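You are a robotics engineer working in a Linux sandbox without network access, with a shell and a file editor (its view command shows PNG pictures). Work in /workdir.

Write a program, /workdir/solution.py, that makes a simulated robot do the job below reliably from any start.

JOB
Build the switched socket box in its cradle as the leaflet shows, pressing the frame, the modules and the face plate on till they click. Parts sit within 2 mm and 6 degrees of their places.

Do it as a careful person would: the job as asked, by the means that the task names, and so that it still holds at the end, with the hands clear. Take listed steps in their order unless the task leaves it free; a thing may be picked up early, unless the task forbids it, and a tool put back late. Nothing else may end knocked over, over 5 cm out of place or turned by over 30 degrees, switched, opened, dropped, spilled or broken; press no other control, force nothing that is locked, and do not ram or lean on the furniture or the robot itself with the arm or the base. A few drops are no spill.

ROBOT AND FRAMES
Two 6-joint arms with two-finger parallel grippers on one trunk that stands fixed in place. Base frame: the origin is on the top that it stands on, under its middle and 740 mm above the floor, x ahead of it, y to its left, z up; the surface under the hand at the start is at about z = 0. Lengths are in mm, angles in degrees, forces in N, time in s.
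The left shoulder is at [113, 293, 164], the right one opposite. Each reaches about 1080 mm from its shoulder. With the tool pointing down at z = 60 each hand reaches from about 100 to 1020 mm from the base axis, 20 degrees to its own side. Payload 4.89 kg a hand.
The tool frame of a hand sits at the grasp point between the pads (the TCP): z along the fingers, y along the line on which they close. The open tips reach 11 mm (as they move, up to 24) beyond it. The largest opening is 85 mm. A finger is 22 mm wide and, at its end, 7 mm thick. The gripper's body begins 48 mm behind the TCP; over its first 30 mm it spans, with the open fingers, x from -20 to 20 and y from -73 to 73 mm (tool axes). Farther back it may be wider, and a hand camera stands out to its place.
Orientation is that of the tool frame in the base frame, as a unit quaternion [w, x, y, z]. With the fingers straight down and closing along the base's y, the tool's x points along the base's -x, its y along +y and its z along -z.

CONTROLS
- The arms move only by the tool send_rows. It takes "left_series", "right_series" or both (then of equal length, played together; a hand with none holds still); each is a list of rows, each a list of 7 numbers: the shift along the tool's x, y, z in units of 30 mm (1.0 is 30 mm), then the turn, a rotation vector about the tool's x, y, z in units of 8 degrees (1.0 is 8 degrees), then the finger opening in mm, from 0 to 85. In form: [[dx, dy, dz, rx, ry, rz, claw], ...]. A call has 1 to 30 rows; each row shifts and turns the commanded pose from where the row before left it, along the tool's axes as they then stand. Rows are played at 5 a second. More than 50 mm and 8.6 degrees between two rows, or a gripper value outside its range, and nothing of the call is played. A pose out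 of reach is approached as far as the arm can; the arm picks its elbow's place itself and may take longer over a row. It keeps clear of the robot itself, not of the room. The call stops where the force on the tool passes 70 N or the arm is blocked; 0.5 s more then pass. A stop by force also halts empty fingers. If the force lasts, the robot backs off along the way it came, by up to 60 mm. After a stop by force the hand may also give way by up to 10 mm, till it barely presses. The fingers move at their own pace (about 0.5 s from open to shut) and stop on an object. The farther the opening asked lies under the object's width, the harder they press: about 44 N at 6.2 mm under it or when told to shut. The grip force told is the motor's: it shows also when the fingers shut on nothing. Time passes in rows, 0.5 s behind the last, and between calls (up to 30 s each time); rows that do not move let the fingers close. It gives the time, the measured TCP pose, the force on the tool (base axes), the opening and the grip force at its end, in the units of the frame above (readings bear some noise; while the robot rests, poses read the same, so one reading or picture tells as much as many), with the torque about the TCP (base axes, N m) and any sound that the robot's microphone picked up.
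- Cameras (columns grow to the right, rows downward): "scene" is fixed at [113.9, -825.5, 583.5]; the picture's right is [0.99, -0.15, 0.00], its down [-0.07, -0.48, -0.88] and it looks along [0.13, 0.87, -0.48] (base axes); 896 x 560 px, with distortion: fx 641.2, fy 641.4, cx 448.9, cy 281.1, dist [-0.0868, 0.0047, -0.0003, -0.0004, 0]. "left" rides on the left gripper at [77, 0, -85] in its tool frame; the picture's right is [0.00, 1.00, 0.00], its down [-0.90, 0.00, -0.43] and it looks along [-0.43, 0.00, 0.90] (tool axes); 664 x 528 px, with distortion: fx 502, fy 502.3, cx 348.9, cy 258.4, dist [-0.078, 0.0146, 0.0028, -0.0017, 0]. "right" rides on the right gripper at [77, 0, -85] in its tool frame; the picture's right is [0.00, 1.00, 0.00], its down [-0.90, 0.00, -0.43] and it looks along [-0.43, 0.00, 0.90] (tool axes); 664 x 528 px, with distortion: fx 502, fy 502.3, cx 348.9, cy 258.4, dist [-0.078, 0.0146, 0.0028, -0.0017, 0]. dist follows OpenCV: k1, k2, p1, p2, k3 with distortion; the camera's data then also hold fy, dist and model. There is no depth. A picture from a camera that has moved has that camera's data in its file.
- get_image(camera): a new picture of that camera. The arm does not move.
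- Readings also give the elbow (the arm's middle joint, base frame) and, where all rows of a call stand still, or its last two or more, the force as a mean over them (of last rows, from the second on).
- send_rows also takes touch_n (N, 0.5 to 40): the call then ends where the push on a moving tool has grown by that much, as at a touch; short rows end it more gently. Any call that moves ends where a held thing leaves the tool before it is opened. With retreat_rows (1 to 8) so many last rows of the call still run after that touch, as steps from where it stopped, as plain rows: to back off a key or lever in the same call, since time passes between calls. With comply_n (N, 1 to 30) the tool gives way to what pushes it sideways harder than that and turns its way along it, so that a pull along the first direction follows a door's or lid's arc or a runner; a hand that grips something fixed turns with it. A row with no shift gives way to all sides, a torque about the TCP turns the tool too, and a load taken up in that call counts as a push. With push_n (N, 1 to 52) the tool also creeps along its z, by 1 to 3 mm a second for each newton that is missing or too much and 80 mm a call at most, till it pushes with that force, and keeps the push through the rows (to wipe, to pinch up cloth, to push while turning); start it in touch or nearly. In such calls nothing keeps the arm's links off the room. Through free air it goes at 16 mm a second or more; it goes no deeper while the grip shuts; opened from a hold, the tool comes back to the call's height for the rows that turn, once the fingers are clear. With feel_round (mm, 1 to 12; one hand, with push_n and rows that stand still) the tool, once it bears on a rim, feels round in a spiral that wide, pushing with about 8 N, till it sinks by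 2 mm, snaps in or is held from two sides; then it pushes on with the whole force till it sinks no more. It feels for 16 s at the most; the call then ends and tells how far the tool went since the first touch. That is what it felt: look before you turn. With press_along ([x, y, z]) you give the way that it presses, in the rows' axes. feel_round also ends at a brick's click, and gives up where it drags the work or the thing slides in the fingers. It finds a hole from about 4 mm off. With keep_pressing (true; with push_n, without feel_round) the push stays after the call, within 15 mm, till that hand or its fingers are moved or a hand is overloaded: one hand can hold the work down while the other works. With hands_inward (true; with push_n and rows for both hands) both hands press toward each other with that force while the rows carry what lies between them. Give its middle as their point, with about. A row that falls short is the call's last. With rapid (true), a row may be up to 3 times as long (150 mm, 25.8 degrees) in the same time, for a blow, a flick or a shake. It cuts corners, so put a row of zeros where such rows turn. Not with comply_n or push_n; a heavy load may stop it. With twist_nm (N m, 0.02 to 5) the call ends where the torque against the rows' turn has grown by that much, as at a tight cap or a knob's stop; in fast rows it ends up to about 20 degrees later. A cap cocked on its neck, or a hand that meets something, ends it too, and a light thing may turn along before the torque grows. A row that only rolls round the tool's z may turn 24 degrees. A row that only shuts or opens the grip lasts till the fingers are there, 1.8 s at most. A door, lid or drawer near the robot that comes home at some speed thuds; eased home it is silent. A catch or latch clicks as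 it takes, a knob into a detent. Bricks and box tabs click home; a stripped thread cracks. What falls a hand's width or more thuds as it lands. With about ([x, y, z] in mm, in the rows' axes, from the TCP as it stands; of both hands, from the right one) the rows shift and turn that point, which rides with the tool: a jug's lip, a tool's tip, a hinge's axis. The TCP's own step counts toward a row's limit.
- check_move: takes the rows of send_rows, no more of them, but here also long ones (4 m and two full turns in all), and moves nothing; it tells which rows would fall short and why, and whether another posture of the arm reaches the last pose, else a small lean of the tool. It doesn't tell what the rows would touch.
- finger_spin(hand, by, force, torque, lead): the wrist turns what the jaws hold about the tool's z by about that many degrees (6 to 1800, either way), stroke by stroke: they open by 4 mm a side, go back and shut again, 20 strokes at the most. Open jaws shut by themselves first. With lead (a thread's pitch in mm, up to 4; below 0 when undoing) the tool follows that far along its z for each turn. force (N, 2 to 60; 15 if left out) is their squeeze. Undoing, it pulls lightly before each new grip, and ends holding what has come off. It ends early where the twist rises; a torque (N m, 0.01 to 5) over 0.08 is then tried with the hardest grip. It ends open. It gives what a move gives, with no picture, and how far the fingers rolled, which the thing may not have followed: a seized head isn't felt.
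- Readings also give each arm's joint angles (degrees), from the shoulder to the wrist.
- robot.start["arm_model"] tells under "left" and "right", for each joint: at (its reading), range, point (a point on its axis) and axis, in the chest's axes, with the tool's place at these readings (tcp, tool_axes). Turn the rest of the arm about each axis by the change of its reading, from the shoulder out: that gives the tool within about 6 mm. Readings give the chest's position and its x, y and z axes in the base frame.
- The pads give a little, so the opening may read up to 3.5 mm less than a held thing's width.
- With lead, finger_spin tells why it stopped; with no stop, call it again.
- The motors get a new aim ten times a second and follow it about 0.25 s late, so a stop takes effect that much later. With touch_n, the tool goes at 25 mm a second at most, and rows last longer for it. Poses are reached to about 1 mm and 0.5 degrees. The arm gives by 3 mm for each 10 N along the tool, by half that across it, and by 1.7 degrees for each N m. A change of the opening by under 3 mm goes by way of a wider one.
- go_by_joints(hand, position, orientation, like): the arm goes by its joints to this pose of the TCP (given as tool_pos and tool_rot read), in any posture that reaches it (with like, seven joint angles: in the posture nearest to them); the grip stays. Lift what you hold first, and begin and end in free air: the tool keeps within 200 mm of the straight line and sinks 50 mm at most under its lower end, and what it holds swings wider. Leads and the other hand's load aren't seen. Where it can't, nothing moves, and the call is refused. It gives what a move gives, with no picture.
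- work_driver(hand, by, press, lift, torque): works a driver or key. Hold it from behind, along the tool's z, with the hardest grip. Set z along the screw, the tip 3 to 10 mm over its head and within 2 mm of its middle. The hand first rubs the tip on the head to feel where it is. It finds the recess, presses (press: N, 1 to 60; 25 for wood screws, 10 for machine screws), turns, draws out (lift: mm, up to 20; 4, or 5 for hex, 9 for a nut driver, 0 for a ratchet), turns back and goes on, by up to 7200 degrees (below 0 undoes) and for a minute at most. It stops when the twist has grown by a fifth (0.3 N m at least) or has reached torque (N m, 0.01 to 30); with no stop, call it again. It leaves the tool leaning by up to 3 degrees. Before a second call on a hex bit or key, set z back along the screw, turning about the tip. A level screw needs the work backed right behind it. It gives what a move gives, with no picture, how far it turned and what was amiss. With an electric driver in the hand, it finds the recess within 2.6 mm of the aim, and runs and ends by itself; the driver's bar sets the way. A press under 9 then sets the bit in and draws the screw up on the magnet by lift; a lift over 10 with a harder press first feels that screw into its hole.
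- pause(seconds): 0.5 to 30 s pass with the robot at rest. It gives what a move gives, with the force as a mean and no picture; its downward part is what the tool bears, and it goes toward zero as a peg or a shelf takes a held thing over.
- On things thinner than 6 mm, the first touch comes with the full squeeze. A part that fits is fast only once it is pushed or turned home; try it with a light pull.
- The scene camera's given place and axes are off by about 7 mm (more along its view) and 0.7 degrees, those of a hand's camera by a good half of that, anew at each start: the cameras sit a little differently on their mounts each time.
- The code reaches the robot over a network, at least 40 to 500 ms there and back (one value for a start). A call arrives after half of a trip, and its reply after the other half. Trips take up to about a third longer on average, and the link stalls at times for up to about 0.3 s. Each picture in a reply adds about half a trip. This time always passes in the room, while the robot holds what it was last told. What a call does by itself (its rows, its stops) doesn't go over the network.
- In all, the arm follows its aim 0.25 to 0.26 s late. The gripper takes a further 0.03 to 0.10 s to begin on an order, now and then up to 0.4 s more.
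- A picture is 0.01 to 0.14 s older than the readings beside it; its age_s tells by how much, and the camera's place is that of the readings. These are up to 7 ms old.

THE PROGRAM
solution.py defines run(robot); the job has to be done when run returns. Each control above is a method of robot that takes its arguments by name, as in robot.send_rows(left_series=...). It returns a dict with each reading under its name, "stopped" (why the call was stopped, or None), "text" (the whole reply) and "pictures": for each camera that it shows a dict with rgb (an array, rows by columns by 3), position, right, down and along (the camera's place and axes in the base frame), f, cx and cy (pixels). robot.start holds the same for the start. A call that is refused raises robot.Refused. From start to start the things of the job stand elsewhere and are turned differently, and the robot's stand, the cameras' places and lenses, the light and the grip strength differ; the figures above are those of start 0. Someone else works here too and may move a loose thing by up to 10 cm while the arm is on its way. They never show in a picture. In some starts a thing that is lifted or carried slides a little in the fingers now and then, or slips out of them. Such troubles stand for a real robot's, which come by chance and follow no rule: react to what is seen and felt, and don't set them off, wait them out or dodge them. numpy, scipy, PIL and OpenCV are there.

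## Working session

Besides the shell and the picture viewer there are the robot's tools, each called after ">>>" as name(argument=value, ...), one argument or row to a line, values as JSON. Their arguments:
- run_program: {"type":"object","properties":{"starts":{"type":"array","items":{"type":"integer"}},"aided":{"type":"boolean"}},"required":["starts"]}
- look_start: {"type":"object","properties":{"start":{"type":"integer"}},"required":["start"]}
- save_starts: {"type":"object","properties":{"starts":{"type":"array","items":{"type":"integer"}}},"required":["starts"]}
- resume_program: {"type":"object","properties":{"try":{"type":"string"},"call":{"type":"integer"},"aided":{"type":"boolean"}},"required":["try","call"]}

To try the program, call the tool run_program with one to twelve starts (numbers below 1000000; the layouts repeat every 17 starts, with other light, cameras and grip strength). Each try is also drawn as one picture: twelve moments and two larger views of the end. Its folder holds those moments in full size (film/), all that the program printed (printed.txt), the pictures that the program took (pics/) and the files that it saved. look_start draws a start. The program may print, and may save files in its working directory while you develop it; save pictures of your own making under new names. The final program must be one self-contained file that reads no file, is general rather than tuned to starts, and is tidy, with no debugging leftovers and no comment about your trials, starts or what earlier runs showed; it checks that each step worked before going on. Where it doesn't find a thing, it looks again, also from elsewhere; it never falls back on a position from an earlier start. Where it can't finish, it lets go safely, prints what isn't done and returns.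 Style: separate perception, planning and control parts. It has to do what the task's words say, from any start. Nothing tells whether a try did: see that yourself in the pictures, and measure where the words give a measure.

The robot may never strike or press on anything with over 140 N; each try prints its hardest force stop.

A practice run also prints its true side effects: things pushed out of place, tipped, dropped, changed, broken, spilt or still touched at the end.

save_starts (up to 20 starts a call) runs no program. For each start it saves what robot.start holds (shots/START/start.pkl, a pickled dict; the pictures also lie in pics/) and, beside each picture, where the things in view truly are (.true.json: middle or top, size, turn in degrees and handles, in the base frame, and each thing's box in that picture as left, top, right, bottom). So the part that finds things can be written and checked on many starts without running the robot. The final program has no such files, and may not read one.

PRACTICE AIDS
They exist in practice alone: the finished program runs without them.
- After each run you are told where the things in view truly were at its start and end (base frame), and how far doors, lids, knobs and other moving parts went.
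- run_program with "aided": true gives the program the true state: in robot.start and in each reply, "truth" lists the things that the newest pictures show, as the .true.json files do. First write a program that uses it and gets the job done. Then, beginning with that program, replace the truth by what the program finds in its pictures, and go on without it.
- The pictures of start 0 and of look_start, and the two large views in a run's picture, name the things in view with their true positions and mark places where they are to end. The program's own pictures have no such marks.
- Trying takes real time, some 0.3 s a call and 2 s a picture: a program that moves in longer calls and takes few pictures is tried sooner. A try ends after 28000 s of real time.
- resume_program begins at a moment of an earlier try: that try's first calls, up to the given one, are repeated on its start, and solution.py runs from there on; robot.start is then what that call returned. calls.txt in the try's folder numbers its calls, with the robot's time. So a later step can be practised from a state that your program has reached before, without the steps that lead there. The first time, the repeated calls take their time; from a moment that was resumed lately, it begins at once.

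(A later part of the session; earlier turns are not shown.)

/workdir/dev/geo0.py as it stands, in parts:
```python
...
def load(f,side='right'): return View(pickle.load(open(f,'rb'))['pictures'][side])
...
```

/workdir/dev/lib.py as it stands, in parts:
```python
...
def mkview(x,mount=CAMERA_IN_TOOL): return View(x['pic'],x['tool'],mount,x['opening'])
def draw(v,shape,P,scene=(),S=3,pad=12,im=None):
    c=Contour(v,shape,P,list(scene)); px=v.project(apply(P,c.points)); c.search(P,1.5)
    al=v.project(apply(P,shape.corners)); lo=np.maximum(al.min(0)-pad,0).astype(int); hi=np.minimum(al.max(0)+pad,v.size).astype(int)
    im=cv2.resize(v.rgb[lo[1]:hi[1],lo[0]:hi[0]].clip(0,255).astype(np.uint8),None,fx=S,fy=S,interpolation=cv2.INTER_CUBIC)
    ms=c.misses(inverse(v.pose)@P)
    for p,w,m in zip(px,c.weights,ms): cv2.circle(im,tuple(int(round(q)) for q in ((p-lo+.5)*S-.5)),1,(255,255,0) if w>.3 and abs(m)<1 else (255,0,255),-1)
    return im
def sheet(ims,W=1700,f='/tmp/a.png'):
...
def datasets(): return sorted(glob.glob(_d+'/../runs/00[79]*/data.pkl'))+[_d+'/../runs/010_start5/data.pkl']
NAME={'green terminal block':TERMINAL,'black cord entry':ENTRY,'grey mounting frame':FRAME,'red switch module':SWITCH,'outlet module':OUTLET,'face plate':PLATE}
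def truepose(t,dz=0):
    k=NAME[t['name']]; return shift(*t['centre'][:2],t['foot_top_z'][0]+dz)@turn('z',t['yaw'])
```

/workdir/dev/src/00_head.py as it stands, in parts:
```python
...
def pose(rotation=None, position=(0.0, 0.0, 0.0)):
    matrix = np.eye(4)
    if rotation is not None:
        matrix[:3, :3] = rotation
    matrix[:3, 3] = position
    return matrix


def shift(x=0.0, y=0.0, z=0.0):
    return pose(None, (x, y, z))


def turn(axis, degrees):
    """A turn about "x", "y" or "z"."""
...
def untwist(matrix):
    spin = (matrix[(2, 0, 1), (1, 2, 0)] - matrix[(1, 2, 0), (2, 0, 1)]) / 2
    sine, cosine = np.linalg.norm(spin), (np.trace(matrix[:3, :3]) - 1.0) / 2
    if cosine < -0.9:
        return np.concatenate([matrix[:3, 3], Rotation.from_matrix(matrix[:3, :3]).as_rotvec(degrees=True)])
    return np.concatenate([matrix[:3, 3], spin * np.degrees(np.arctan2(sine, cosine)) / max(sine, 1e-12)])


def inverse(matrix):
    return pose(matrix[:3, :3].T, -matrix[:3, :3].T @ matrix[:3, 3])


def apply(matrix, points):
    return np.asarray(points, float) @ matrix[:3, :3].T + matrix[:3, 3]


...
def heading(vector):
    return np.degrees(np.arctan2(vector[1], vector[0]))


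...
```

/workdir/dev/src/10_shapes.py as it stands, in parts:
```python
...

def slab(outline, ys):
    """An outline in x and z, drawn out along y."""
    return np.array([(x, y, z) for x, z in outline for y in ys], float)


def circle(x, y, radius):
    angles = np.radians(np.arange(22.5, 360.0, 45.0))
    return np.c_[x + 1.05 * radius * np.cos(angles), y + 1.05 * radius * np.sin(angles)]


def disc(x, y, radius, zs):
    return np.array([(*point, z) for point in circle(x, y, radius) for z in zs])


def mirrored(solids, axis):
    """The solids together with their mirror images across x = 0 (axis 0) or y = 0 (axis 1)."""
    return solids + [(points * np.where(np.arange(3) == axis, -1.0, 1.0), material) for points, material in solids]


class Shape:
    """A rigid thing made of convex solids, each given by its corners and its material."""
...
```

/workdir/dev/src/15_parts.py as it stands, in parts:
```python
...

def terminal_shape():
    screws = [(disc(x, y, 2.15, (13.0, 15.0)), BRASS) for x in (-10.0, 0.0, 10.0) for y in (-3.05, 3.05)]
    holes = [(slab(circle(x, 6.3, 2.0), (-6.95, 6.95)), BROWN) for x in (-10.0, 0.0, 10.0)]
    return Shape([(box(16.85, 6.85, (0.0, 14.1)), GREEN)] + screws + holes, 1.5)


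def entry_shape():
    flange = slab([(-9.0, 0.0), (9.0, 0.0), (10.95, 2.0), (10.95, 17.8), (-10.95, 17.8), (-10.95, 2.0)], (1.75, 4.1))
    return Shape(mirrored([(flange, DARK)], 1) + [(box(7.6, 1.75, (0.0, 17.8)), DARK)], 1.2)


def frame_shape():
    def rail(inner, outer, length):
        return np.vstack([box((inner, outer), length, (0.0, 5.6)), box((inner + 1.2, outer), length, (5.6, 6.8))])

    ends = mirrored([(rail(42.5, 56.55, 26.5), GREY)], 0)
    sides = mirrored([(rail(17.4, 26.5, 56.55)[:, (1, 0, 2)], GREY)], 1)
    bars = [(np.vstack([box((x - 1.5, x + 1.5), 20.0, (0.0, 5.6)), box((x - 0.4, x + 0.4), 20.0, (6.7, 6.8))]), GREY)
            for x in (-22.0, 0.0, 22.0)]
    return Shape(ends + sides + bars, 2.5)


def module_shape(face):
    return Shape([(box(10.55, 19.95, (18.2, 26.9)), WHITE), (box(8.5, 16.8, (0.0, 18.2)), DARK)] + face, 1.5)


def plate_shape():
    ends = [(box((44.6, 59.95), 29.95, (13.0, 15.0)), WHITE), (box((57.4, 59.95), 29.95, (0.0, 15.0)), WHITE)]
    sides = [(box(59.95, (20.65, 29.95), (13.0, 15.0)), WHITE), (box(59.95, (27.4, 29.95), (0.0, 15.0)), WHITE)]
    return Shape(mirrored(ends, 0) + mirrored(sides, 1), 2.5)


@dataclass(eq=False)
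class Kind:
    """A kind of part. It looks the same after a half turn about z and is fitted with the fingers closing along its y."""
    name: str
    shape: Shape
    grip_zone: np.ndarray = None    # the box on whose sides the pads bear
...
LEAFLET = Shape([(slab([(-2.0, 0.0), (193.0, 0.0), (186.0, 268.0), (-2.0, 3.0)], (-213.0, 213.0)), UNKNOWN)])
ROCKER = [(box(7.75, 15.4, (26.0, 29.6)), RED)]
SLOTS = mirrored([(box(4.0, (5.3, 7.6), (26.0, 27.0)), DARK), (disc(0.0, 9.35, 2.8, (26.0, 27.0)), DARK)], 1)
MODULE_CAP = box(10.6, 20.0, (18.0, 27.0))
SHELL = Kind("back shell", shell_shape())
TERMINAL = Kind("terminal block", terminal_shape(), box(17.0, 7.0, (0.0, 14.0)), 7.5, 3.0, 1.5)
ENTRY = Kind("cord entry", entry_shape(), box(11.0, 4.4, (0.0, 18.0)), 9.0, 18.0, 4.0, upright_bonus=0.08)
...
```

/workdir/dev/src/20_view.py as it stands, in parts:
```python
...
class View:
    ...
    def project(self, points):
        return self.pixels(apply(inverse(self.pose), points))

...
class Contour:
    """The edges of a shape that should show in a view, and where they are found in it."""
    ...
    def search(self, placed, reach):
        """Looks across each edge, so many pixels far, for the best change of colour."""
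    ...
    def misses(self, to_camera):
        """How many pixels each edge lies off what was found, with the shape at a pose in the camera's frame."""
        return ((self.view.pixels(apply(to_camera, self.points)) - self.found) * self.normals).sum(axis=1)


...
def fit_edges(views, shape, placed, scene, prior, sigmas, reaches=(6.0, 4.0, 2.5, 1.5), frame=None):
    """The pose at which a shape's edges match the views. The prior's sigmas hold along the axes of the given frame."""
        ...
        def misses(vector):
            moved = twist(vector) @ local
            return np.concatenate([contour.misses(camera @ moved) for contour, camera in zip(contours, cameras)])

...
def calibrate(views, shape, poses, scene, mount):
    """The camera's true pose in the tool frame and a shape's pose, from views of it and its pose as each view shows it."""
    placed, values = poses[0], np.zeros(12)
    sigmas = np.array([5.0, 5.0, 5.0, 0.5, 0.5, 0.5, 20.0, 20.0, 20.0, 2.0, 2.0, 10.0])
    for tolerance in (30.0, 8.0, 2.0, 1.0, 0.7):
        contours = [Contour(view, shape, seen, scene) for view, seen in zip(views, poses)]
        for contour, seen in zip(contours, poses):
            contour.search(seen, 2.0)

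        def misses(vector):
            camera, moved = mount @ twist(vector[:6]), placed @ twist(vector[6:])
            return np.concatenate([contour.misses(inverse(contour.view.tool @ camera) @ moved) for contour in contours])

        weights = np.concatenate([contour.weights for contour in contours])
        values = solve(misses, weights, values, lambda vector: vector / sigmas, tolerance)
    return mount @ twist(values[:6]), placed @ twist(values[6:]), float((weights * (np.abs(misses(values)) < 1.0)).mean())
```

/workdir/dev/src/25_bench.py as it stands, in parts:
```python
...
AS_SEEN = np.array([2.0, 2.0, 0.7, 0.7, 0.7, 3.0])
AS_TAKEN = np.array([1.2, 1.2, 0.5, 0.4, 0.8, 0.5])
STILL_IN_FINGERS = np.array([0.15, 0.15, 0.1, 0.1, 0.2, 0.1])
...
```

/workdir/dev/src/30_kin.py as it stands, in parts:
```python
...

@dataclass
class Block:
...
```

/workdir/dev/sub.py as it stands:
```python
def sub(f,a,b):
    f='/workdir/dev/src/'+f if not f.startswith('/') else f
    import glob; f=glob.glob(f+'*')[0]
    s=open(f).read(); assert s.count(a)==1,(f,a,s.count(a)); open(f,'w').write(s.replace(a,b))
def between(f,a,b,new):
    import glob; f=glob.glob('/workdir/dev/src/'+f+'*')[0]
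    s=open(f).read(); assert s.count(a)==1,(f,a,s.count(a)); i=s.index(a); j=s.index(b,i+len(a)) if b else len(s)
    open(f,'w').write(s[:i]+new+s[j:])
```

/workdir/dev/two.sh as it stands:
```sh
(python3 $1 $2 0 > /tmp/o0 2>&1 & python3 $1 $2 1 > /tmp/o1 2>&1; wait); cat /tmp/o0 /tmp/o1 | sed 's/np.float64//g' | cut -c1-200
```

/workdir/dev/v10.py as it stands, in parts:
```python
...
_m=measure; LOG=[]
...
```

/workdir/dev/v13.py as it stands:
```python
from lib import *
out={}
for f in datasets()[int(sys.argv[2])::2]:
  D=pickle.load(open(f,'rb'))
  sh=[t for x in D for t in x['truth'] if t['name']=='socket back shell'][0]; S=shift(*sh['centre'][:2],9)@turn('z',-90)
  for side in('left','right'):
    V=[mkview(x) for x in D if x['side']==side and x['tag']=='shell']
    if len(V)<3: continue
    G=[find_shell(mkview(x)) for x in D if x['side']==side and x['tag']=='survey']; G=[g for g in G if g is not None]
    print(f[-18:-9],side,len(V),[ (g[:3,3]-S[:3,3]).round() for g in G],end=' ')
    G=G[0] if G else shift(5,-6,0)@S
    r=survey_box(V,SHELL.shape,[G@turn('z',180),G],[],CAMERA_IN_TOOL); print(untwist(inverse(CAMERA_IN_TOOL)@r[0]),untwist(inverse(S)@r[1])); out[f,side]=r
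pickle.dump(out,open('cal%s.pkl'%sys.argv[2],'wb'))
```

```bash
cd /workdir/dev; cat > v14.py <<'E'
from lib import *
D=pickle.load(open(datasets()[-1],'rb')); cal={**pickle.load(open('cal0.pkl','rb')),**pickle.load(open('cal1.pkl','rb'))}
fix,S=cal[datasets()[-1],'left']; ims=[]
for i,x in enumerate(D):
    tag,_,name=x['tag'].partition(' ')
    if tag=='pregrasp' and 'module' in name:
        k=NAME[name]; t=min([u for u in x['truth'] if u['name']==name],key=lambda u:np.linalg.norm(u['centre']-x['tool'][:3,3]))
        V=[mkview(y,fix) for y in D[i-2:i+1]]; P=truepose(t)
        P1,q=fit_edges(V,k.shape,P,[],P,np.array([2,2,.3,.3,.3,2])); P2,q2=fit_edges(V,k.shape,P1,[],P,np.array([2,2,3,5,5,2]))
        print(name,q,q2,untwist(inverse(P1)@P2))
        tool=shift(z=-15)@x['tool']; H=inverse(tool)@P1; H[1,3]=0; v=mkview(D[i+1],fix)
        print([u for u in D[i+1]['truth'] if u['name']==name], apply(v.tool@H,k.shape.middle))
        ims+=[draw(V[0],k.shape,P1,S=3),draw(V[2],k.shape,P1,S=3),draw(v,k.shape,v.tool@H,S=3)]
sheet(ims)
E
python3 v14.py
```

```text
red switch module 0.7363365267239597 0.7874472031085747 [ 0.47  0.42 -0.17  0.9  -1.    0.27]
[{'name': 'red switch module', 'centre': [332.0, -110.0, 94.0], 'size': [21.0, 40.0, 30.0], 'yaw': -19.0, 'tilt': 0, 'foot_top_z': [79.0, 109.0]}, {'name': 'red switch module', 'centre': [394.0, 149.0, 24.0], 'size': [21.0, 40.0, 30.0], 'yaw': -173.0, 'tilt': 0, 'foot_top_z': [9.0, 39.0]}] [ 332.89 -110.15   94.86]
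red switch module 0.7090147847863695 0.7025631347152109 [-0.37 -0.07  0.01 -0.15  1.01 -0.04]
[{'name': 'red switch module', 'centre': [286.0, 85.0, 43.0], 'size': [21.0, 40.0, 30.0], 'yaw': -90.0, 'tilt': 0, 'foot_top_z': [28.0, 58.0]}, {'name': 'red switch module', 'centre': [394.0, 149.0, 94.0], 'size': [21.0, 40.0, 30.0], 'yaw': -173.0, 'tilt': 0, 'foot_top_z': [79.0, 109.0]}] [393.7  148.94  93.4 ]
outlet module 0.7886923852217277 0.7666035532271359 [ 0.04  0.1   0.09  0.22 -0.18  0.11]
[{'name': 'outlet module', 'centre': [207.0, -113.0, 84.0], 'size': [21.0, 40.0, 27.0], 'yaw': 45.0, 'tilt': 0, 'foot_top_z': [71.0, 98.0]}, {'name': 'outlet module', 'centre': [145.0, -73.0, 14.0], 'size': [21.0, 40.0, 27.0], 'yaw': -11.0, 'tilt': 0, 'foot_top_z': [0.0, 27.0]}] [ 206.06 -114.1    86.1 ]
outlet module 0.7572199947506292 0.7671735948510467 [ 0.55 -0.46 -0.05 -1.06 -1.21 -0.44]
[{'name': 'outlet module', 'centre': [286.0, 107.0, 42.0], 'size': [21.0, 40.0, 27.0], 'yaw': -90.0, 'tilt': 0, 'foot_top_z': [28.0, 55.0]}, {'name': 'outlet module', 'centre': [144.0, -74.0, 84.0], 'size': [21.0, 40.0, 27.0], 'yaw': -11.0, 'tilt': 0, 'foot_top_z': [70.0, 97.0]}] [143.62 -73.51  83.26]
```

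View /tmp/a.png

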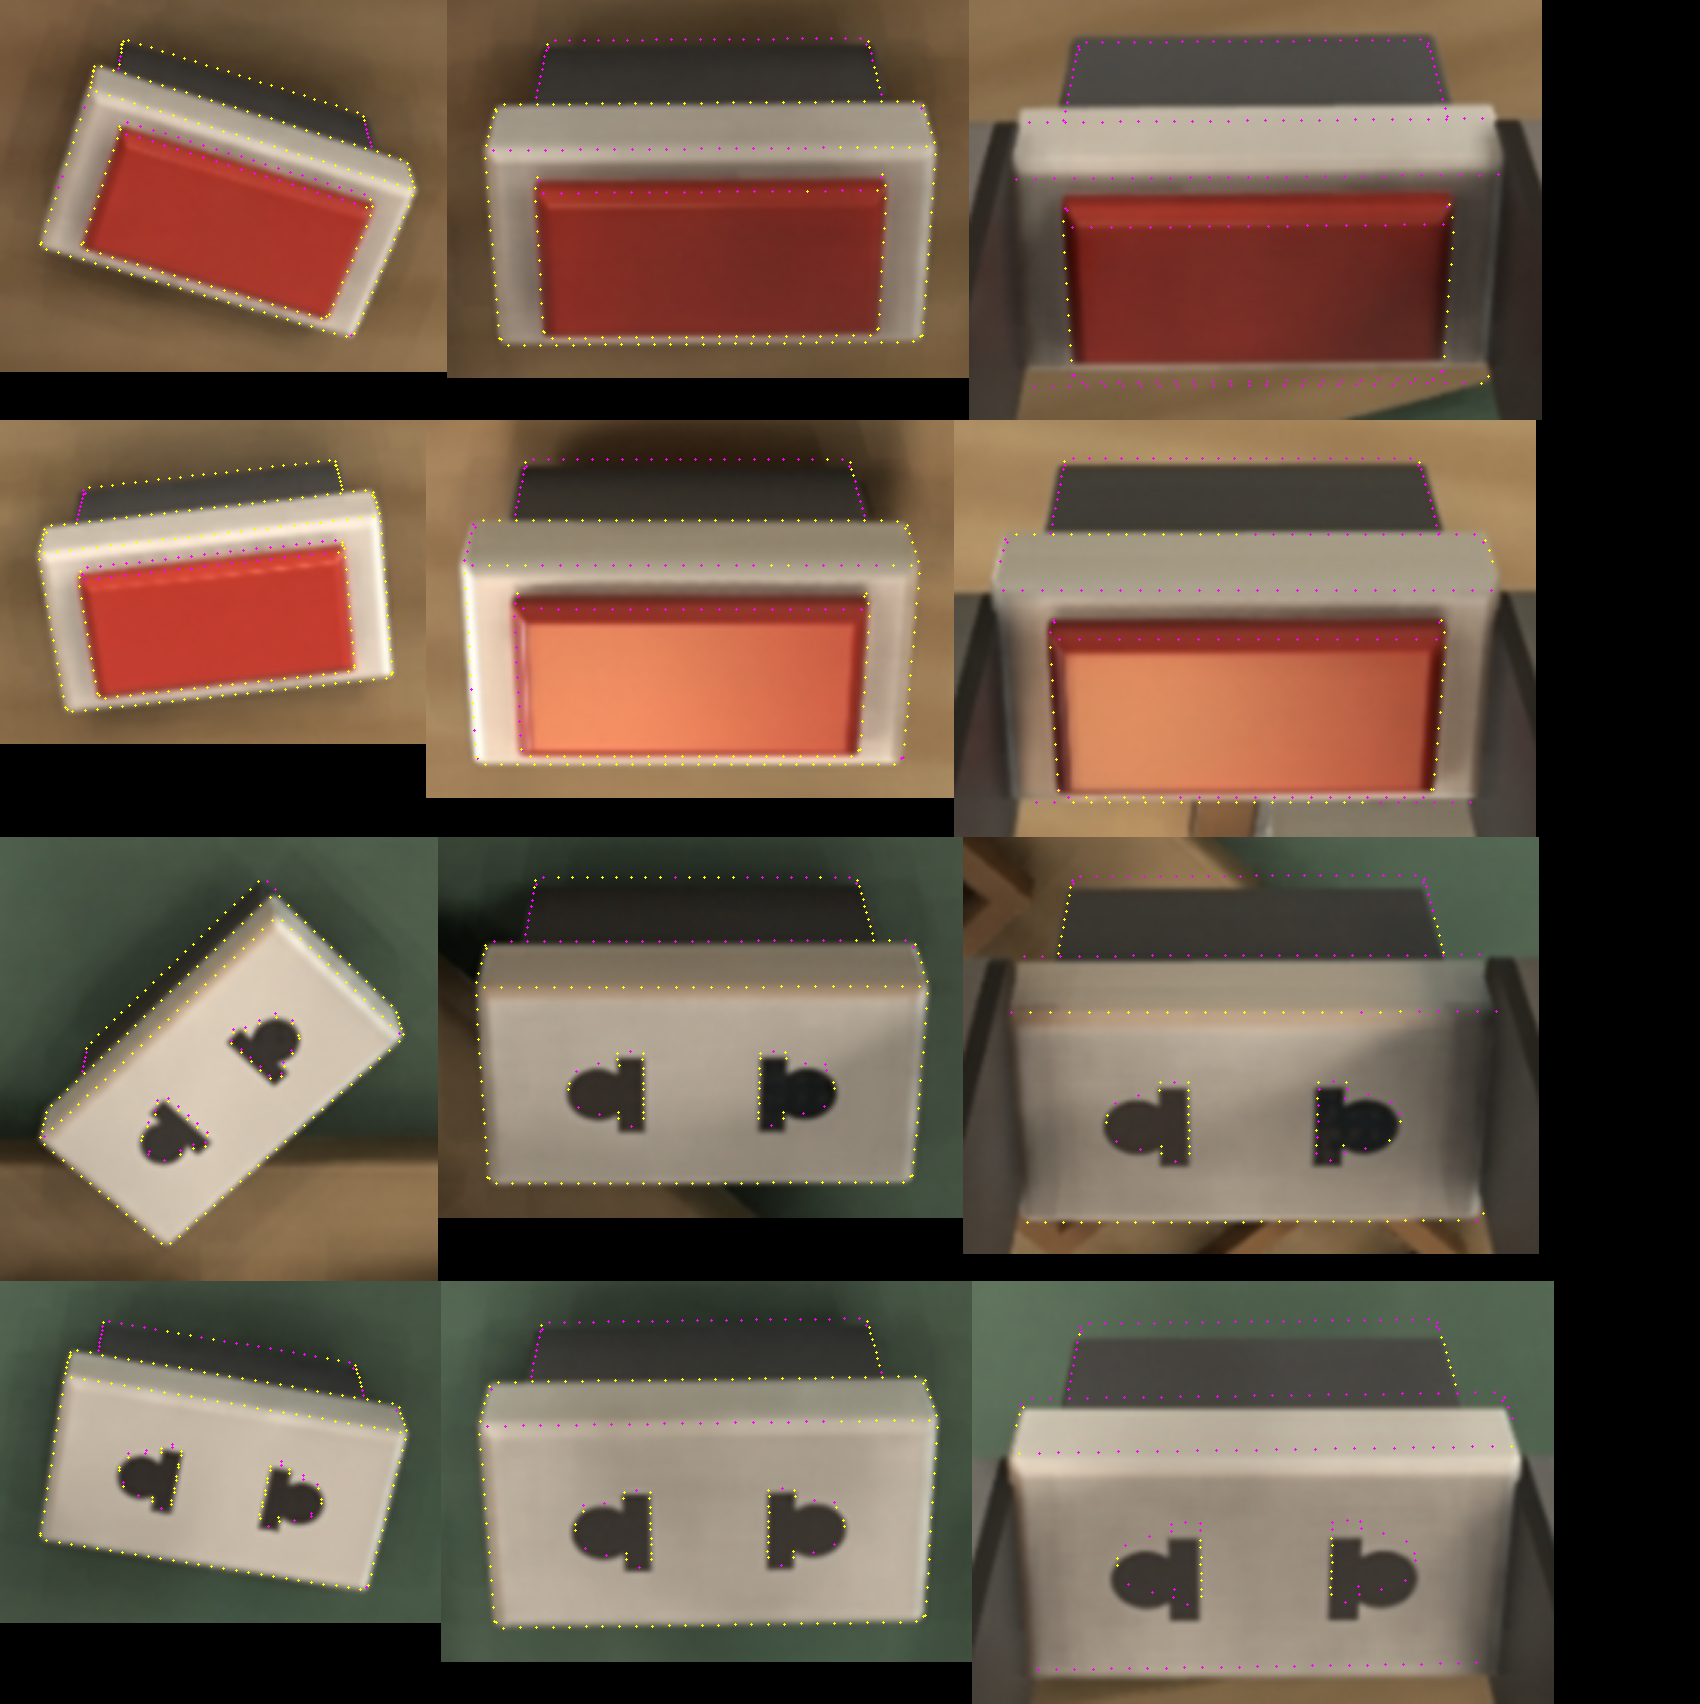

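```bash
cd /workdir/dev; cat > dims2.py <<'E'
from lib import *
cal={**pickle.load(open('cal0.pkl','rb')),**pickle.load(open('cal1.pkl','rb'))}
def bevel(x,y,z0,z1,c): return np.vstack([box(x,y,(z0,z1-c)),box(x-c,y-c,(z1-c,z1))])
def mod(p,face): return Shape([(bevel(p['cx'],p['cy'],p['c0'],p['c1'],p['cc']),WHITE),(box(p['bx'],p['by'],(p['b0'],p['c0'])),DARK)]+face,1.5)
def sw(p): return mod(p,[(bevel(p['rx'],p['ry'],26,p['r1'],p['rc']),RED)])
def ou(p): return mod(p,mirrored([(box(p['sx'],(p['s0'],p['s1']),(26,p['sz'])),DARK),(disc(0,p['dy'],p['dr'],(26,p['sz'])),DARK)],1))
def te(p):
    return Shape([(bevel(p['x'],p['y'],p['z0'],p['z'],p['c']),GREEN)]+[(disc(x,y,p['r'],(13.0,p['sz'])),BRASS) for x in(-p['sx'],0,p['sx']) for y in(-p['sy'],p['sy'])]+[(slab(circle(x,p['hz'],p['hr']),(-p['y']-.1,p['y']+.1)),BROWN) for x in(-10.,0.,10.)],1.5)
def en(p):
    fl=slab([(-p['x']+p['c'],p['z0']),(p['x']-p['c'],p['z0']),(p['x'],p['c']),(p['x'],p['z']),(-p['x'],p['z']),(-p['x'],p['c'])],(p['y0'],p['y1']))
    return Shape(mirrored([(fl,DARK)],1)+[(box(p['nx'],p['y0'],(0,p['z'])),DARK)],1.2)
def pl(p):
    def rail(i,o,L):
        c=p['c']; return [(np.vstack([box((i,o),L,(p['t'],p['z']-c)),box((i,o-c),L-c,(p['z']-c,p['z']))])),(box((o-2.55,o),L,(p['z0'],p['z']-c)))]
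    return Shape(mirrored([(q,WHITE) for q in rail(p['ix'],p['x'],p['y'])],0)+mirrored([(q[:,(1,0,2)],WHITE) for q in rail(p['iy'],p['y'],p['x'])],1),2.5)
M=dict(cx=10.55,cy=19.95,c0=18.2,c1=27,cc=.9,bx=8.5,by=16.8,b0=0.)
SETS={'red switch module':(sw,dict(M,rx=7.75,ry=15.4,r1=30,rc=.9)),'outlet module':(ou,dict(M,sx=4,s0=5.3,s1=7.6,sz=27.3,dy=9.35,dr=2.8)),
 'green terminal block':(te,dict(x=16.85,y=6.85,z0=0.,z=14.1,c=.3,r=2.15,sz=15.,sx=10.,sy=3.05,hz=6.3,hr=2.)),
 'black cord entry':(en,dict(x=10.95,c=2.,z0=0.,z=17.8,y0=1.75,y1=4.1,nx=7.6)),
 'face plate':(pl,dict(x=59.95,y=29.95,ix=44.6,iy=20.65,z=15.,z0=0.,t=13.,c=.9))}
for name in list(SETS)[int(sys.argv[2])::2]:
    make,p=SETS[name]; G=[]
    for f in datasets():
        D=pickle.load(open(f,'rb')); g={}
        for x in D:
            if x['tag'] not in(name,'look '+name,'pregrasp '+name,'held '+name) or (f,x['side']) not in cal: continue
            v=mkview(x,cal[f,x['side']][0]); ts=[t for t in x['truth'] if t['name']==name and t['tilt']==0]
            if not ts: continue
            t=min(ts,key=lambda t:np.linalg.norm(v.project(t['centre'])-v.centre))
            if np.linalg.norm(v.project(t['centre'])-v.centre)<150: g.setdefault((x['side'],*t['centre']),[t,[]])[1].append(v)
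        G+=[[truepose(t),V,truepose(t)] for t,V in g.values()]
    G=G[-14:]; sg=np.array([1,1,.15,.1,.1,1.])
    def score(sh):
        tot=[]
        for P,V,_ in G:
            for v in V:
                c=Contour(v,sh,P,[]); c.search(P,2.); m=c.misses(inverse(v.pose)@P); tot.append(np.c_[c.weights,m])
        a=np.vstack(tot); return (a[:,0]*np.exp(-.5*(a[:,1]/.7)**2)).sum()/(a[:,0].sum())
    for it,st in enumerate((.4,.25,.15,.1)):
        sh=make(p)
        for g in G: g[0]=fit_edges(g[1],sh,g[0],[],g[2],sg)[0]
        if it==0: print(name,len(G),'old',score(NAME[name].shape))
        best=score(sh)
        for k in p:
            for sgn in(1,-1):
                while True:
                    q=dict(p); q[k]+=sgn*st
                    if k in('c','cc','rc') and q[k]<.05: break
                    s=score(make(q))
                    if s>best+3e-4: best,p=s,q
                    else: break
    print(name,round(best,3),{k:round(v,2) for k,v in p.items()},flush=True)
E
time sh two.sh dims2.py x; cut -c1-300 /tmp/o0 /tmp/o1 | grep '{'
```

```text
red switch module 14 old 0.5601643161194542
red switch module 0.791 {'cx': 10.65, 'cy': 19.95, 'c0': 18.3, 'c1': 27.65, 'cc': 1.4, 'bx': 8.5, 'by': 17.2, 'b0': 1.05, 'rx': 7.9, 'ry': 15.5, 'r1': 30.25, 'rc': 1.3}
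green terminal block 7 old 0.6645105597677752
green terminal block 0.812 {'x': 16.85, 'y': 6.85, 'z0': 1.15, 'z': 15.55, 'c': 1.25, 'r': 2.15, 'sz': 15.4, 'sx': 10.0, 'sy': 3.05, 'hz': 6.95, 'hr': 2.0}
face plate 7 old 0.6356539405204916
face plate 0.768 {'x': 59.95, 'y': 30.05, 'ix': 44.5, 'iy': 20.65, 'z': 15.15, 'z0': 0.2, 't': 13.15, 'c': 0.9}
outlet module 14 old 0.6402811772397806
outlet module 0.791 {'cx': 10.55, 'cy': 19.95, 'c0': 17.9, 'c1': 27.4, 'cc': 1.15, 'bx': 8.5, 'by': 17.2, 'b0': 0.4, 'sx': 4, 's0': 5.3, 's1': 7.6, 'sz': 26.9, 'dy': 9.35, 'dr': 2.8}
black cord entry 14 old 0.8009774387983
black cord entry 0.812 {'x': 10.95, 'c': 2.15, 'z0': 0.25, 'z': 17.8, 'y0': 1.85, 'y1': 4.2, 'nx': 7.6}
red switch module 0.791 {'cx': 10.65, 'cy': 19.95, 'c0': 18.3, 'c1': 27.65, 'cc': 1.4, 'bx': 8.5, 'by': 17.2, 'b0': 1.05, 'rx': 7.9, 'ry': 15.5, 'r1': 30.25, 'rc': 1.3}
green terminal block 0.812 {'x': 16.85, 'y': 6.85, 'z0': 1.15, 'z': 15.55, 'c': 1.25, 'r': 2.15, 'sz': 15.4, 'sx': 10.0, 'sy': 3.05, 'hz': 6.95, 'hr': 2.0}
face plate 0.768 {'x': 59.95, 'y': 30.05, 'ix': 44.5, 'iy': 20.65, 'z': 15.15, 'z0': 0.2, 't': 13.15, 'c': 0.9}
outlet module 0.791 {'cx': 10.55, 'cy': 19.95, 'c0': 17.9, 'c1': 27.4, 'cc': 1.15, 'bx': 8.5, 'by': 17.2, 'b0': 0.4, 'sx': 4, 's0': 5.3, 's1': 7.6, 'sz': 26.9, 'dy': 9.35, 'dr': 2.8}
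black cord entry 0.812 {'x': 10.95, 'c': 2.15, 'z0': 0.25, 'z': 17.8, 'y0': 1.85, 'y1': 4.2, 'nx': 7.6}
real	1m6.561s
user	1m44.485s
sys	0m2.842s
```

```bash
cd /workdir/dev; python3 - <<'E'
from sub import *
sub('10','''def slab(outline, ys):''','''def bevelled(x, y, zs, bevel):
    """The corners of a box whose top edges are cut off."""
    return np.vstack([box(x, y, (zs[0], zs[1] - bevel)), box(x - bevel, y - bevel, (zs[1] - bevel, zs[1]))])


def slab(outline, ys):''')
between('15','def terminal_shape','def frame_shape','''def terminal_shape():
    screws = [(disc(x, y, 2.15, (13.0, 15.05)), BRASS) for x in (-10.0, 0.0, 10.0) for y in (-3.05, 3.05)]
    holes = [(slab(circle(x, 6.5, 2.0), (-6.95, 6.95)), BROWN) for x in (-10.0, 0.0, 10.0)]
    return Shape([(bevelled(16.85, 6.85, (0.2, 15.0), 1.2), GREEN)] + screws + holes, 1.5)


def entry_shape():
    flange = slab([(-8.8, 0.0), (8.8, 0.0), (10.95, 2.1), (10.95, 17.8), (-10.95, 17.8), (-10.95, 2.1)], (1.85, 4.2))
    return Shape(mirrored([(flange, DARK)], 1) + [(box(7.6, 1.85, (0.0, 17.8)), DARK)], 1.2)


''')
between('15','def module_shape','@dataclass','''def module_shape(face):
    return Shape([(bevelled(10.6, 19.95, (17.9, 27.1), 1.2), WHITE), (box(8.5, 17.2, (0.2, 17.9)), DARK)] + face, 1.5)


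def plate_shape():
    def rim(inner, outer, length):
        return [np.vstack([box((inner, outer), length, (13.0, 14.1)), box((inner, outer - 0.9), length - 0.9, (14.1, 15.0))]),
                box((outer - 2.55, outer), length, (0.0, 14.1))]

    ends = [(points, WHITE) for points in rim(44.5, 59.95, 30.0)]
    sides = [(points[:, (1, 0, 2)], WHITE) for points in rim(20.65, 30.0, 59.95)]
    return Shape(mirrored(ends, 0) + mirrored(sides, 1), 2.5)


''')
sub('15','ROCKER = [(box(7.75, 15.4, (26.0, 29.6)), RED)]','ROCKER = [(bevelled(7.9, 15.5, (26.0, 29.9), 1.2), RED)]')
sub('15','(5.3, 7.6), (26.0, 27.0)), DARK), (disc(0.0, 9.35, 2.8, (26.0, 27.0))','(5.3, 7.6), (26.0, 27.15)), DARK), (disc(0.0, 9.35, 2.8, (26.0, 27.15))')
sub('15','box(17.0, 7.0, (0.0, 14.0)), 7.5','box(17.0, 7.0, (0.0, 15.0)), 8.5')
sub('20','''    placed, values = poses[0], np.zeros(12)
    sigmas = np.array([5.0, 5.0, 5.0, 0.5, 0.5, 0.5, 20.0, 20.0, 20.0, 2.0, 2.0, 10.0])''','''    placed, values = shift(*poses[0][:2, 3], BOARD_THICKNESS) @ turn("z", heading(poses[0][:3, 0])), np.zeros(12)
    sigmas = np.array([5.0, 5.0, 5.0, 0.5, 0.5, 0.5, 20.0, 20.0, 0.05, 0.03, 0.03, 10.0])''')
sub('20',"and a shape's pose, from views of it and its pose as each view shows it","and the pose of a shape on the board, from its pose as each view shows it")
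sub('25','0.5, 0.4, 0.8, 0.5])','0.5, 0.4, 0.8, 0.7])')
sub('/workdir/dev/v13.py',"G=G[0] if G","G=G[0] if G and abs(G[0][:3,3]-S[:3,3]).max()<30")
sub('/workdir/dev/v13.py',"out={}","""out={}
import lib; _m=measure; LOG=[]
def mm(*a):
    s=_m(*a); LOG.append(s); return s
lib.measure=mm""")
sub('/workdir/dev/v13.py',"[ (g[:3,3]-S[:3,3]).round() for g in G]","[(round(max([s.clarity for s in LOG if (np.linalg.norm(s.pose[:3,3]-S[:3,3])<20)==k] or [0]),2)) for k in(1,0)]")
sub('/workdir/dev/v13.py',"    G=[find_shell","    LOG.clear(); G=[find_shell")
E
sh two.sh v13.py x; python3 v10.py | cut -c1-190
```

```text
7_start17 left 6 [(1.72), (0.43)] [-9.35  2.1   2.69  0.07  0.76 -0.82] [-0.14 -0.   -0.04  0.   -0.    1.1 ]
7_start17 right 6 [(1.75), (0.36)] [ 1.37 -0.74 -9.16 -0.16 -0.22 -0.04] [-0.09 -0.07 -0.02 -0.    0.01  0.03]
9_start18 right 6 [(1.67), (0.97)] [ 0.32 -2.36 -3.89 -0.09  0.36 -0.26] [-0.22 -0.2   0.02 -0.    0.    0.21]
9_start23 left 6 [(1.6), (0.32)] [ 1.59 -3.06 -7.7  -0.22  0.37 -0.61] [-0.27  0.07 -0.01 -0.    0.    0.24]
9_start23 right 6 [(1.53), (0.72)] [ 2.05  4.42  3.21  0.42  0.16 -0.01] [-0.24  0.03  0.02  0.    0.    0.06]
9_start28 right 6 [(1.67), (1.23)] [-2.93  1.02  3.37 -0.3  -0.16  0.03] [-0.1  -0.12 -0.01 -0.    0.01 -0.22]
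9_start32 left 6 [(1.67), (0.7)] [ 0.96 -3.    0.04  0.05  0.5   0.25] [ 0.06 -0.06 -0.07 -0.    0.    0.26]
9_start32 right 6 [(1.66), (0.91)] [-1.19 -1.9  -5.55 -0.04  0.34 -0.2 ] [-0.14 -0.04  0.03 -0.    0.   -0.24]
9_start44 right 6 [(1.74), (0.22)] [-1.41  1.    9.    0.03  0.23  0.15] [-0.19  0.    0.   -0.    0.   -0.16]
7_start27 left 6 [(1.66), (1.11)] [-1.18  2.33  4.88 -0.04  0.01  0.17] [-0.01  0.02  0.01 -0.   -0.01 -0.12]
7_start27 right 6 [(1.68), (0.99)] [-0.7  -2.83  6.77  0.29 -0.4   0.22] [-0.07 -0.09  0.02  0.   -0.   -0.4 ]
9_start21 right 6 [(1.67), (0.29)] [ 0.31  1.13 -1.96  0.24  0.03 -0.03] [-0.19 -0.14  0.01 -0.    0.01  0.14]
9_start26 left 6 [(1.8), (0.24)] [-0.51  1.64  0.69  0.32 -0.05  0.54] [ 0.05  0.07  0.03  0.   -0.01 -0.65]
9_start26 right 6 [(1.74), (0.28)] [-3.26  0.95 -3.54 -0.06  0.46  0.02] [-0.11  0.02  0.03  0.   -0.    0.27]
9_start29 left 6 [(1.79), (0.98)] [ 0.87 -1.    2.68  0.21  0.2   0.75] [-0.07 -0.1  -0.01 -0.   -0.01 -0.63]
9_start29 right 6 [(1.86), (1.1)] [ 1.36  4.62 -1.27  0.09 -0.05  0.56] [ 0.14 -0.02  0.02  0.01 -0.01 -0.75]
9_start33 right 6 [(1.7), (0.98)] [ 0.68  3.81  1.74 -0.68 -0.11  0.04] [-0.11 -0.19  0.04 -0.   -0.01  0.22]
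10_start5 left 5 [0, 0] [-2.24  2.34  1.45  0.23  0.14  0.44] [ 0.09 -0.22  0.06 -0.   -0.   -0.21]
[-2.24  2.34  1.45  0.23  0.14  0.44] [ 0.09 -0.22  0.06 -0.   -0.01 -0.21] 4.0386388301849365
[0. 0. 0. 0. 0. 0.]
== green terminal block True [ 0.21 -0.16  0.24  0.   -0.31  0.38] (0.67 0.89)
held [-0.53 -0.15 -0.29  0.02  0.07 -0.21] 0.65 0.7 0.3 
hover [ 0.   -0.02 -0.01 -0.    0.06  0.  ] 0.72 0.71 0.3 shell True [-0.03 -0.36  0.17  0.01 -0.2   0.09] to seat [-1.66 -1.63 11.11 -0.08  0.26  0.08]
touch [-0.01  0.04 -0.01  0.    0.05 -0.01] 0.75 0.76 0.4 shell True [ 0.   -0.    0.15  0.   -0.12 -0.12] to seat [-1.3  -0.39  2.45 -0.08  0.43  0.2 ]
== black cord entry True [-0.43 -0.07  0.09  0.08 -0.06  0.09] (0.82 0.90)
held [-0.16 -0.39  0.01 -0.18 -0.11  0.15] 0.7 0.77 0.2 
hover [ 0.   -0.04  0.   -0.01 -0.    0.  ] 0.6 0.67 0.3 shell True [ 0.2   0.82 -0.05  0.09 -0.02  0.15] to seat [-0.21 -1.13 20.99 -0.46  0.24  0.08]
touch [ 0.02  0.01  0.01 -0.01  0.01  0.01] 0.68 0.74 0.2 shell True [ 0.05 -0.95  0.29  0.03 -0.13 -0.  ] to seat [-0.94 -0.21  0.19 -0.5   0.37  0.09]
== black cord entry True [-0.48  0.09  0.07  0.01  0.07 -0.66] (0.82 0.84)
held [ 0.31  0.38 -0.03  0.17  0.07  0.06] 0.57 0.67 0.2 
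hover [-0.   -0.04  0.    0.01  0.   -0.  ] 0.5 0.56 0.2 shell True [ 0.13 -0.04 -0.41 -0.09  0.06 -0.24] to seat [-0.04  0.26 21.05 -0.31  0.26  0.24]
touch [-0.    0.08  0.    0.01  0.    0.01] 0.6 0.65 0.3 shell True [ 0.16 -0.09  0.3  -0.1   0.12  0.15] to seat [ 0.2   0.01 -0.65 -0.14  0.22  0.18]
== grey mounting frame True [ 0.05 -0.44  0.23  0.06 -0.37 -0.25] (0.89 0.78)
held [-0.61 -0.29 -0.03  0.18 -0.22  0.42] 0.65 0.65 0.4 
hover [ 0.01  0.05  0.03  0.01  0.   -0.04] 0.69 0.71 0.4 shell True [-0.27 -0.08 -0.28 -0.02 -0.    0.11] to seat [-0.63  0.51 11.61  0.18  0.    0.45]
touch [-0.03  0.05  0.02  0.02 -0.04  0.  ] 0.62 0.64 0.5 shell True [-0.82  0.08  0.4  -0.09 -0.12 -0.12] to seat [ 0.19 -0.03 -0.37  0.37 -0.    0.58]
== red switch module True [ 0.41 -0.48  0.15  0.02 -0.94 -0.04] (0.89 0.95)
held [-0.99 -0.17 -0.52  0.03 -1.48 -0.08] 0.83 0.83 0.3 
hover [-0.01 -0.01 -0.02 -0.   -0.03  0.01] 0.66 0.66 0.3 shell True [ 0.94  0.83 -0.12 -0.04  0.08 -0.1 ] to seat [ 0.18  0.17 22.05  0.38 -1.18  0.23]
touch [ 0.02  0.   -0.01 -0.   -0.03 -0.  ] 0.72 0.73 0.3 shell True [-0.25 -0.03  1.63  0.14 -0.01  0.15] to seat [ 0.53 -0.32  9.21  0.16 -1.12  0.24]
== red switch module True [ 0.05  0.27  0.38  0.19 -0.73 -0.62] (0.80 0.80)
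held [-0.06 -0.11  0.04  0.11 -1.08 -0.21] 0.85 0.85 0.3 
hover [-0.   -0.02 -0.01  0.   -0.06 -0.  ] 0.78 0.78 0.3 shell True [-0.01  0.14 -1.43 -0.19  0.12  0.02] to seat [ 0.48 -0.9  21.66  0.44 -1.15 -0.25]
touch [-0.01 -0.01 -0.    0.    0.01 -0.01] 0.89 0.9 0.3 shell True [-0.15  0.18 -0.19 -0.12  0.12 -0.12] to seat [ 0.69  0.32 11.19  0.56 -1.1  -0.14]
== outlet module True [ 0.18  0.02  0.24 -0.08 -0.57 -0.22] (0.90 0.92)
held [ 0.85 -0.18 -0.68  0.06 -1.46 -0.23] 0.93 0.93 0.3 
hover [ 0.03  0.   -0.02  0.   -0.04  0.  ] 0.76 0.78 0.3 shell True [ 0.09 -0.46 -0.11  0.05 -0.13  0.18] to seat [ 0.56  0.27 23.48  0.7  -1.26 -0.34]
touch [-0.    0.   -0.02  0.    0.   -0.  ] 0.81 0.83 0.3 shell True [-0.02  0.11  0.05 -0.   -0.   -0.03] to seat [ 0.03 -0.1  12.41  0.7  -1.26 -0.31]
== outlet module True [-0.2  -0.4   0.2  -0.27 -0.72 -0.2 ] (0.94 0.84)
held [ 0.93 -0.22  0.4  -0.1  -0.78 -0.42] 0.9 0.93 0.3 
hover [-0.03  0.03  0.   -0.   -0.02 -0.01] 0.8 0.81 0.3 shell True [ 0.33  0.61  0.24 -0.15  0.07 -0.12] to seat [-0.24 -0.48 21.51  0.44 -0.54 -0.22]
touch [ 0.02  0.    0.01 -0.   -0.01 -0.  ] 0.81 0.83 0.3 shell True [-0.33 -0.41  0.13 -0.07  0.05  0.01] to seat [ 0.85  0.19 10.02  0.51 -0.6  -0.23]
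== face plate True [-0.73 -0.24  0.6   0.03 -0.27 -0.25] (0.93 0.80)
held [ 0.12 -0.17 -0.21  0.05  0.1  -0.34] 0.7 0.72 0.5 
hover [ 0.01  0.    0.01  0.01 -0.06  0.  ] 0.58 0.6 0.4 shell True [-0.22 -0.62 -0.24  0.02 -0.11 -0.04] to seat [-0.62  0.01 21.3   0.74  0.11  0.06]
touch [ 0.02  0.03  0.05 -0.    0.01  0.01] 0.72 0.71 0.8 shell True [-0.1  -0.05 -0.    0.12 -0.12  0.09] to seat [-0.05 -0.09 -0.24  0.53  0.31 -0.01]
```

>>> run_program(
  starts=[2,5],
  aided=true,
)

```text
start 2: the program ran to its end; ended at 13 s after 5 calls; force stops 0; side effects: none; picture: runs/011_start2/film.png
truly, at the start (base frame, mm): green terminal block middle [365.0, 289.0, 8.0], turned 4.0 degrees; black cord entry middle [368.0, -154.0, 18.0], turned -170.0 degrees; black cord entry middle [189.0, 169.0, 9.0], turned -126.0 degrees; grey mounting frame middle [355.0, 165.0, 23.0], turned -90.0 degrees; outlet module middle [141.0, -261.0, 14.0], turned 39.0 degrees; red switch module middle [263.0, -399.0, 15.0], turned -63.0 degrees; red switch module middle [195.0, 37.0, 15.0], turned 8.0 degrees; outlet module middle [410.0, -72.0, 23.0], turned 23.0 degrees; face plate middle [355.0, -287.0, 17.0], turned -90.0 degrees; socket leaflet middle [606.0, 36.0, 133.0], turned -86.0 degrees; blue lead plug middle [543.0, -480.0, 8.0], turned 179.0 degrees; blue connector middle [540.0, -520.0, 7.0], turned 180.0 degrees; red connector middle [540.0, 430.0, 7.0], turned -179.0 degrees; socket work board middle [330.0, -25.0, 10.0], turned -90.0 degrees; green lead plug middle [523.0, -560.0, 8.0], turned 180.0 degrees; blue lead middle [387.0, -500.0, 3.0]
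truly, at the end (base frame, mm): green terminal block middle [365.0, 289.0, 8.0], turned 4.0 degrees; black cord entry middle [368.0, -154.0, 18.0], turned -170.0 degrees; black cord entry middle [189.0, 169.0, 9.0], turned -126.0 degrees; grey mounting frame middle [355.0, 165.0, 23.0], turned -90.0 degrees; red switch module middle [263.0, -399.0, 15.0], turned -63.0 degrees; red switch module middle [195.0, 37.0, 15.0], turned 8.0 degrees; outlet module middle [410.0, -72.0, 23.0], turned 23.0 degrees; face plate middle [355.0, -287.0, 17.0], turned -90.0 degrees; blue lead middle [387.0, -500.0, 3.0]; blue lead plug middle [543.0, -480.0, 8.0], turned 179.0 degrees
^^
  File "solution.py", line 2007, in _proceed2
    try: _proceed(self)
         ~~~~~~~~^^^^^^
  File "solution.py", line 1776, in proceed
    self.hands.come_free()
    ~~~~~~~~~~~~~~~~~~~~^^
  File "solution.py", line 1732, in come_free
    self.rise()
    ~~~~~~~~~^^
  File "solution.py", line 1595, in rise
    height = next(clear, 60.0)
  File "solution.py", line 1594, in <genexpr>
    clear = (height for height in heights if space.allows(shift(z=height) @ arm.tool, *self.outline(85.0), margin=12.0))
                                             ~~~~~~~~~~~~^^^^^^^^^^^^^^^^^^^^^^^^^^^^^^^^^^^^^^^^^^^^^^^^^^^^^^^^^^^^^^
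TypeError: Space.allows() got multiple values for argument 'margin'

start 5: the program ran to its end; ended at 9 s after 4 calls; force stops 0; side effects: none; picture: runs/011_start5/film.png
truly, at the start (base frame, mm): green terminal block middle [344.0, 123.0, 17.0], turned 76.0 degrees; black cord entry middle [393.0, 9.0, 18.0], turned -67.0 degrees; black cord entry middle [164.0, 76.0, 9.0], turned 119.0 degrees; grey mounting frame middle [355.0, 265.0, 23.0], turned -90.0 degrees; outlet module middle [206.0, -114.0, 14.0], turned 45.0 degrees; red switch module middle [332.0, -110.0, 24.0], turned -19.0 degrees; red switch module middle [394.0, 149.0, 24.0], turned -173.0 degrees; outlet module middle [145.0, -73.0, 14.0], turned -11.0 degrees; face plate middle [211.0, -297.0, 8.0], turned -123.0 degrees; socket leaflet middle [602.0, 17.0, 133.0], turned -89.0 degrees; socket work board middle [330.0, 75.0, 10.0], turned -90.0 degrees; blue lead plug middle [543.0, -380.0, 8.0], turned 179.0 degrees; socket back shell middle [285.0, 75.0, 27.0], turned -90.0 degrees; blue connector middle [540.0, -420.0, 7.0], turned 180.0 degrees; blue lead middle [387.0, -400.0, 3.0]; green lead plug middle [523.0, -460.0, 8.0], turned 180.0 degrees
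truly, at the end (base frame, mm): green terminal block middle [344.0, 123.0, 17.0], turned 76.0 degrees; black cord entry middle [393.0, 9.0, 18.0], turned -67.0 degrees; black cord entry middle [164.0, 76.0, 9.0], turned 119.0 degrees; grey mounting frame middle [355.0, 265.0, 23.0], turned -90.0 degrees; outlet module middle [206.0, -114.0, 14.0], turned 45.0 degrees; red switch module middle [332.0, -110.0, 24.0], turned -19.0 degrees; red switch module middle [394.0, 149.0, 24.0], turned -173.0 degrees; outlet module middle [145.0, -73.0, 14.0], turned -11.0 degrees; face plate middle [211.0, -297.0, 8.0], turned -123.0 degrees; blue lead middle [387.0, -400.0, 3.0]; blue lead plug middle [543.0, -380.0, 8.0], turned 179.0 degrees; green lead middle [367.0, -480.0, 3.0]
^^
  File "solution.py", line 2007, in _proceed2
    try: _proceed(self)
         ~~~~~~~~^^^^^^
  File "solution.py", line 1776, in proceed
    self.hands.come_free()
    ~~~~~~~~~~~~~~~~~~~~^^
  File "solution.py", line 1732, in come_free
    self.rise()
    ~~~~~~~~~^^
  File "solution.py", line 1595, in rise
    height = next(clear, 60.0)
  File "solution.py", line 1594, in <genexpr>
    clear = (height for height in heights if space.allows(shift(z=height) @ arm.tool, *self.outline(85.0), margin=12.0))
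                                             ~~~~~~~~~~~~^^^^^^^^^^^^^^^^^^^^^^^^^^^^^^^^^^^^^^^^^^^^^^^^^^^^^^^^^^^^^^
TypeError: Space.allows() got multiple values for argument 'margin'
```

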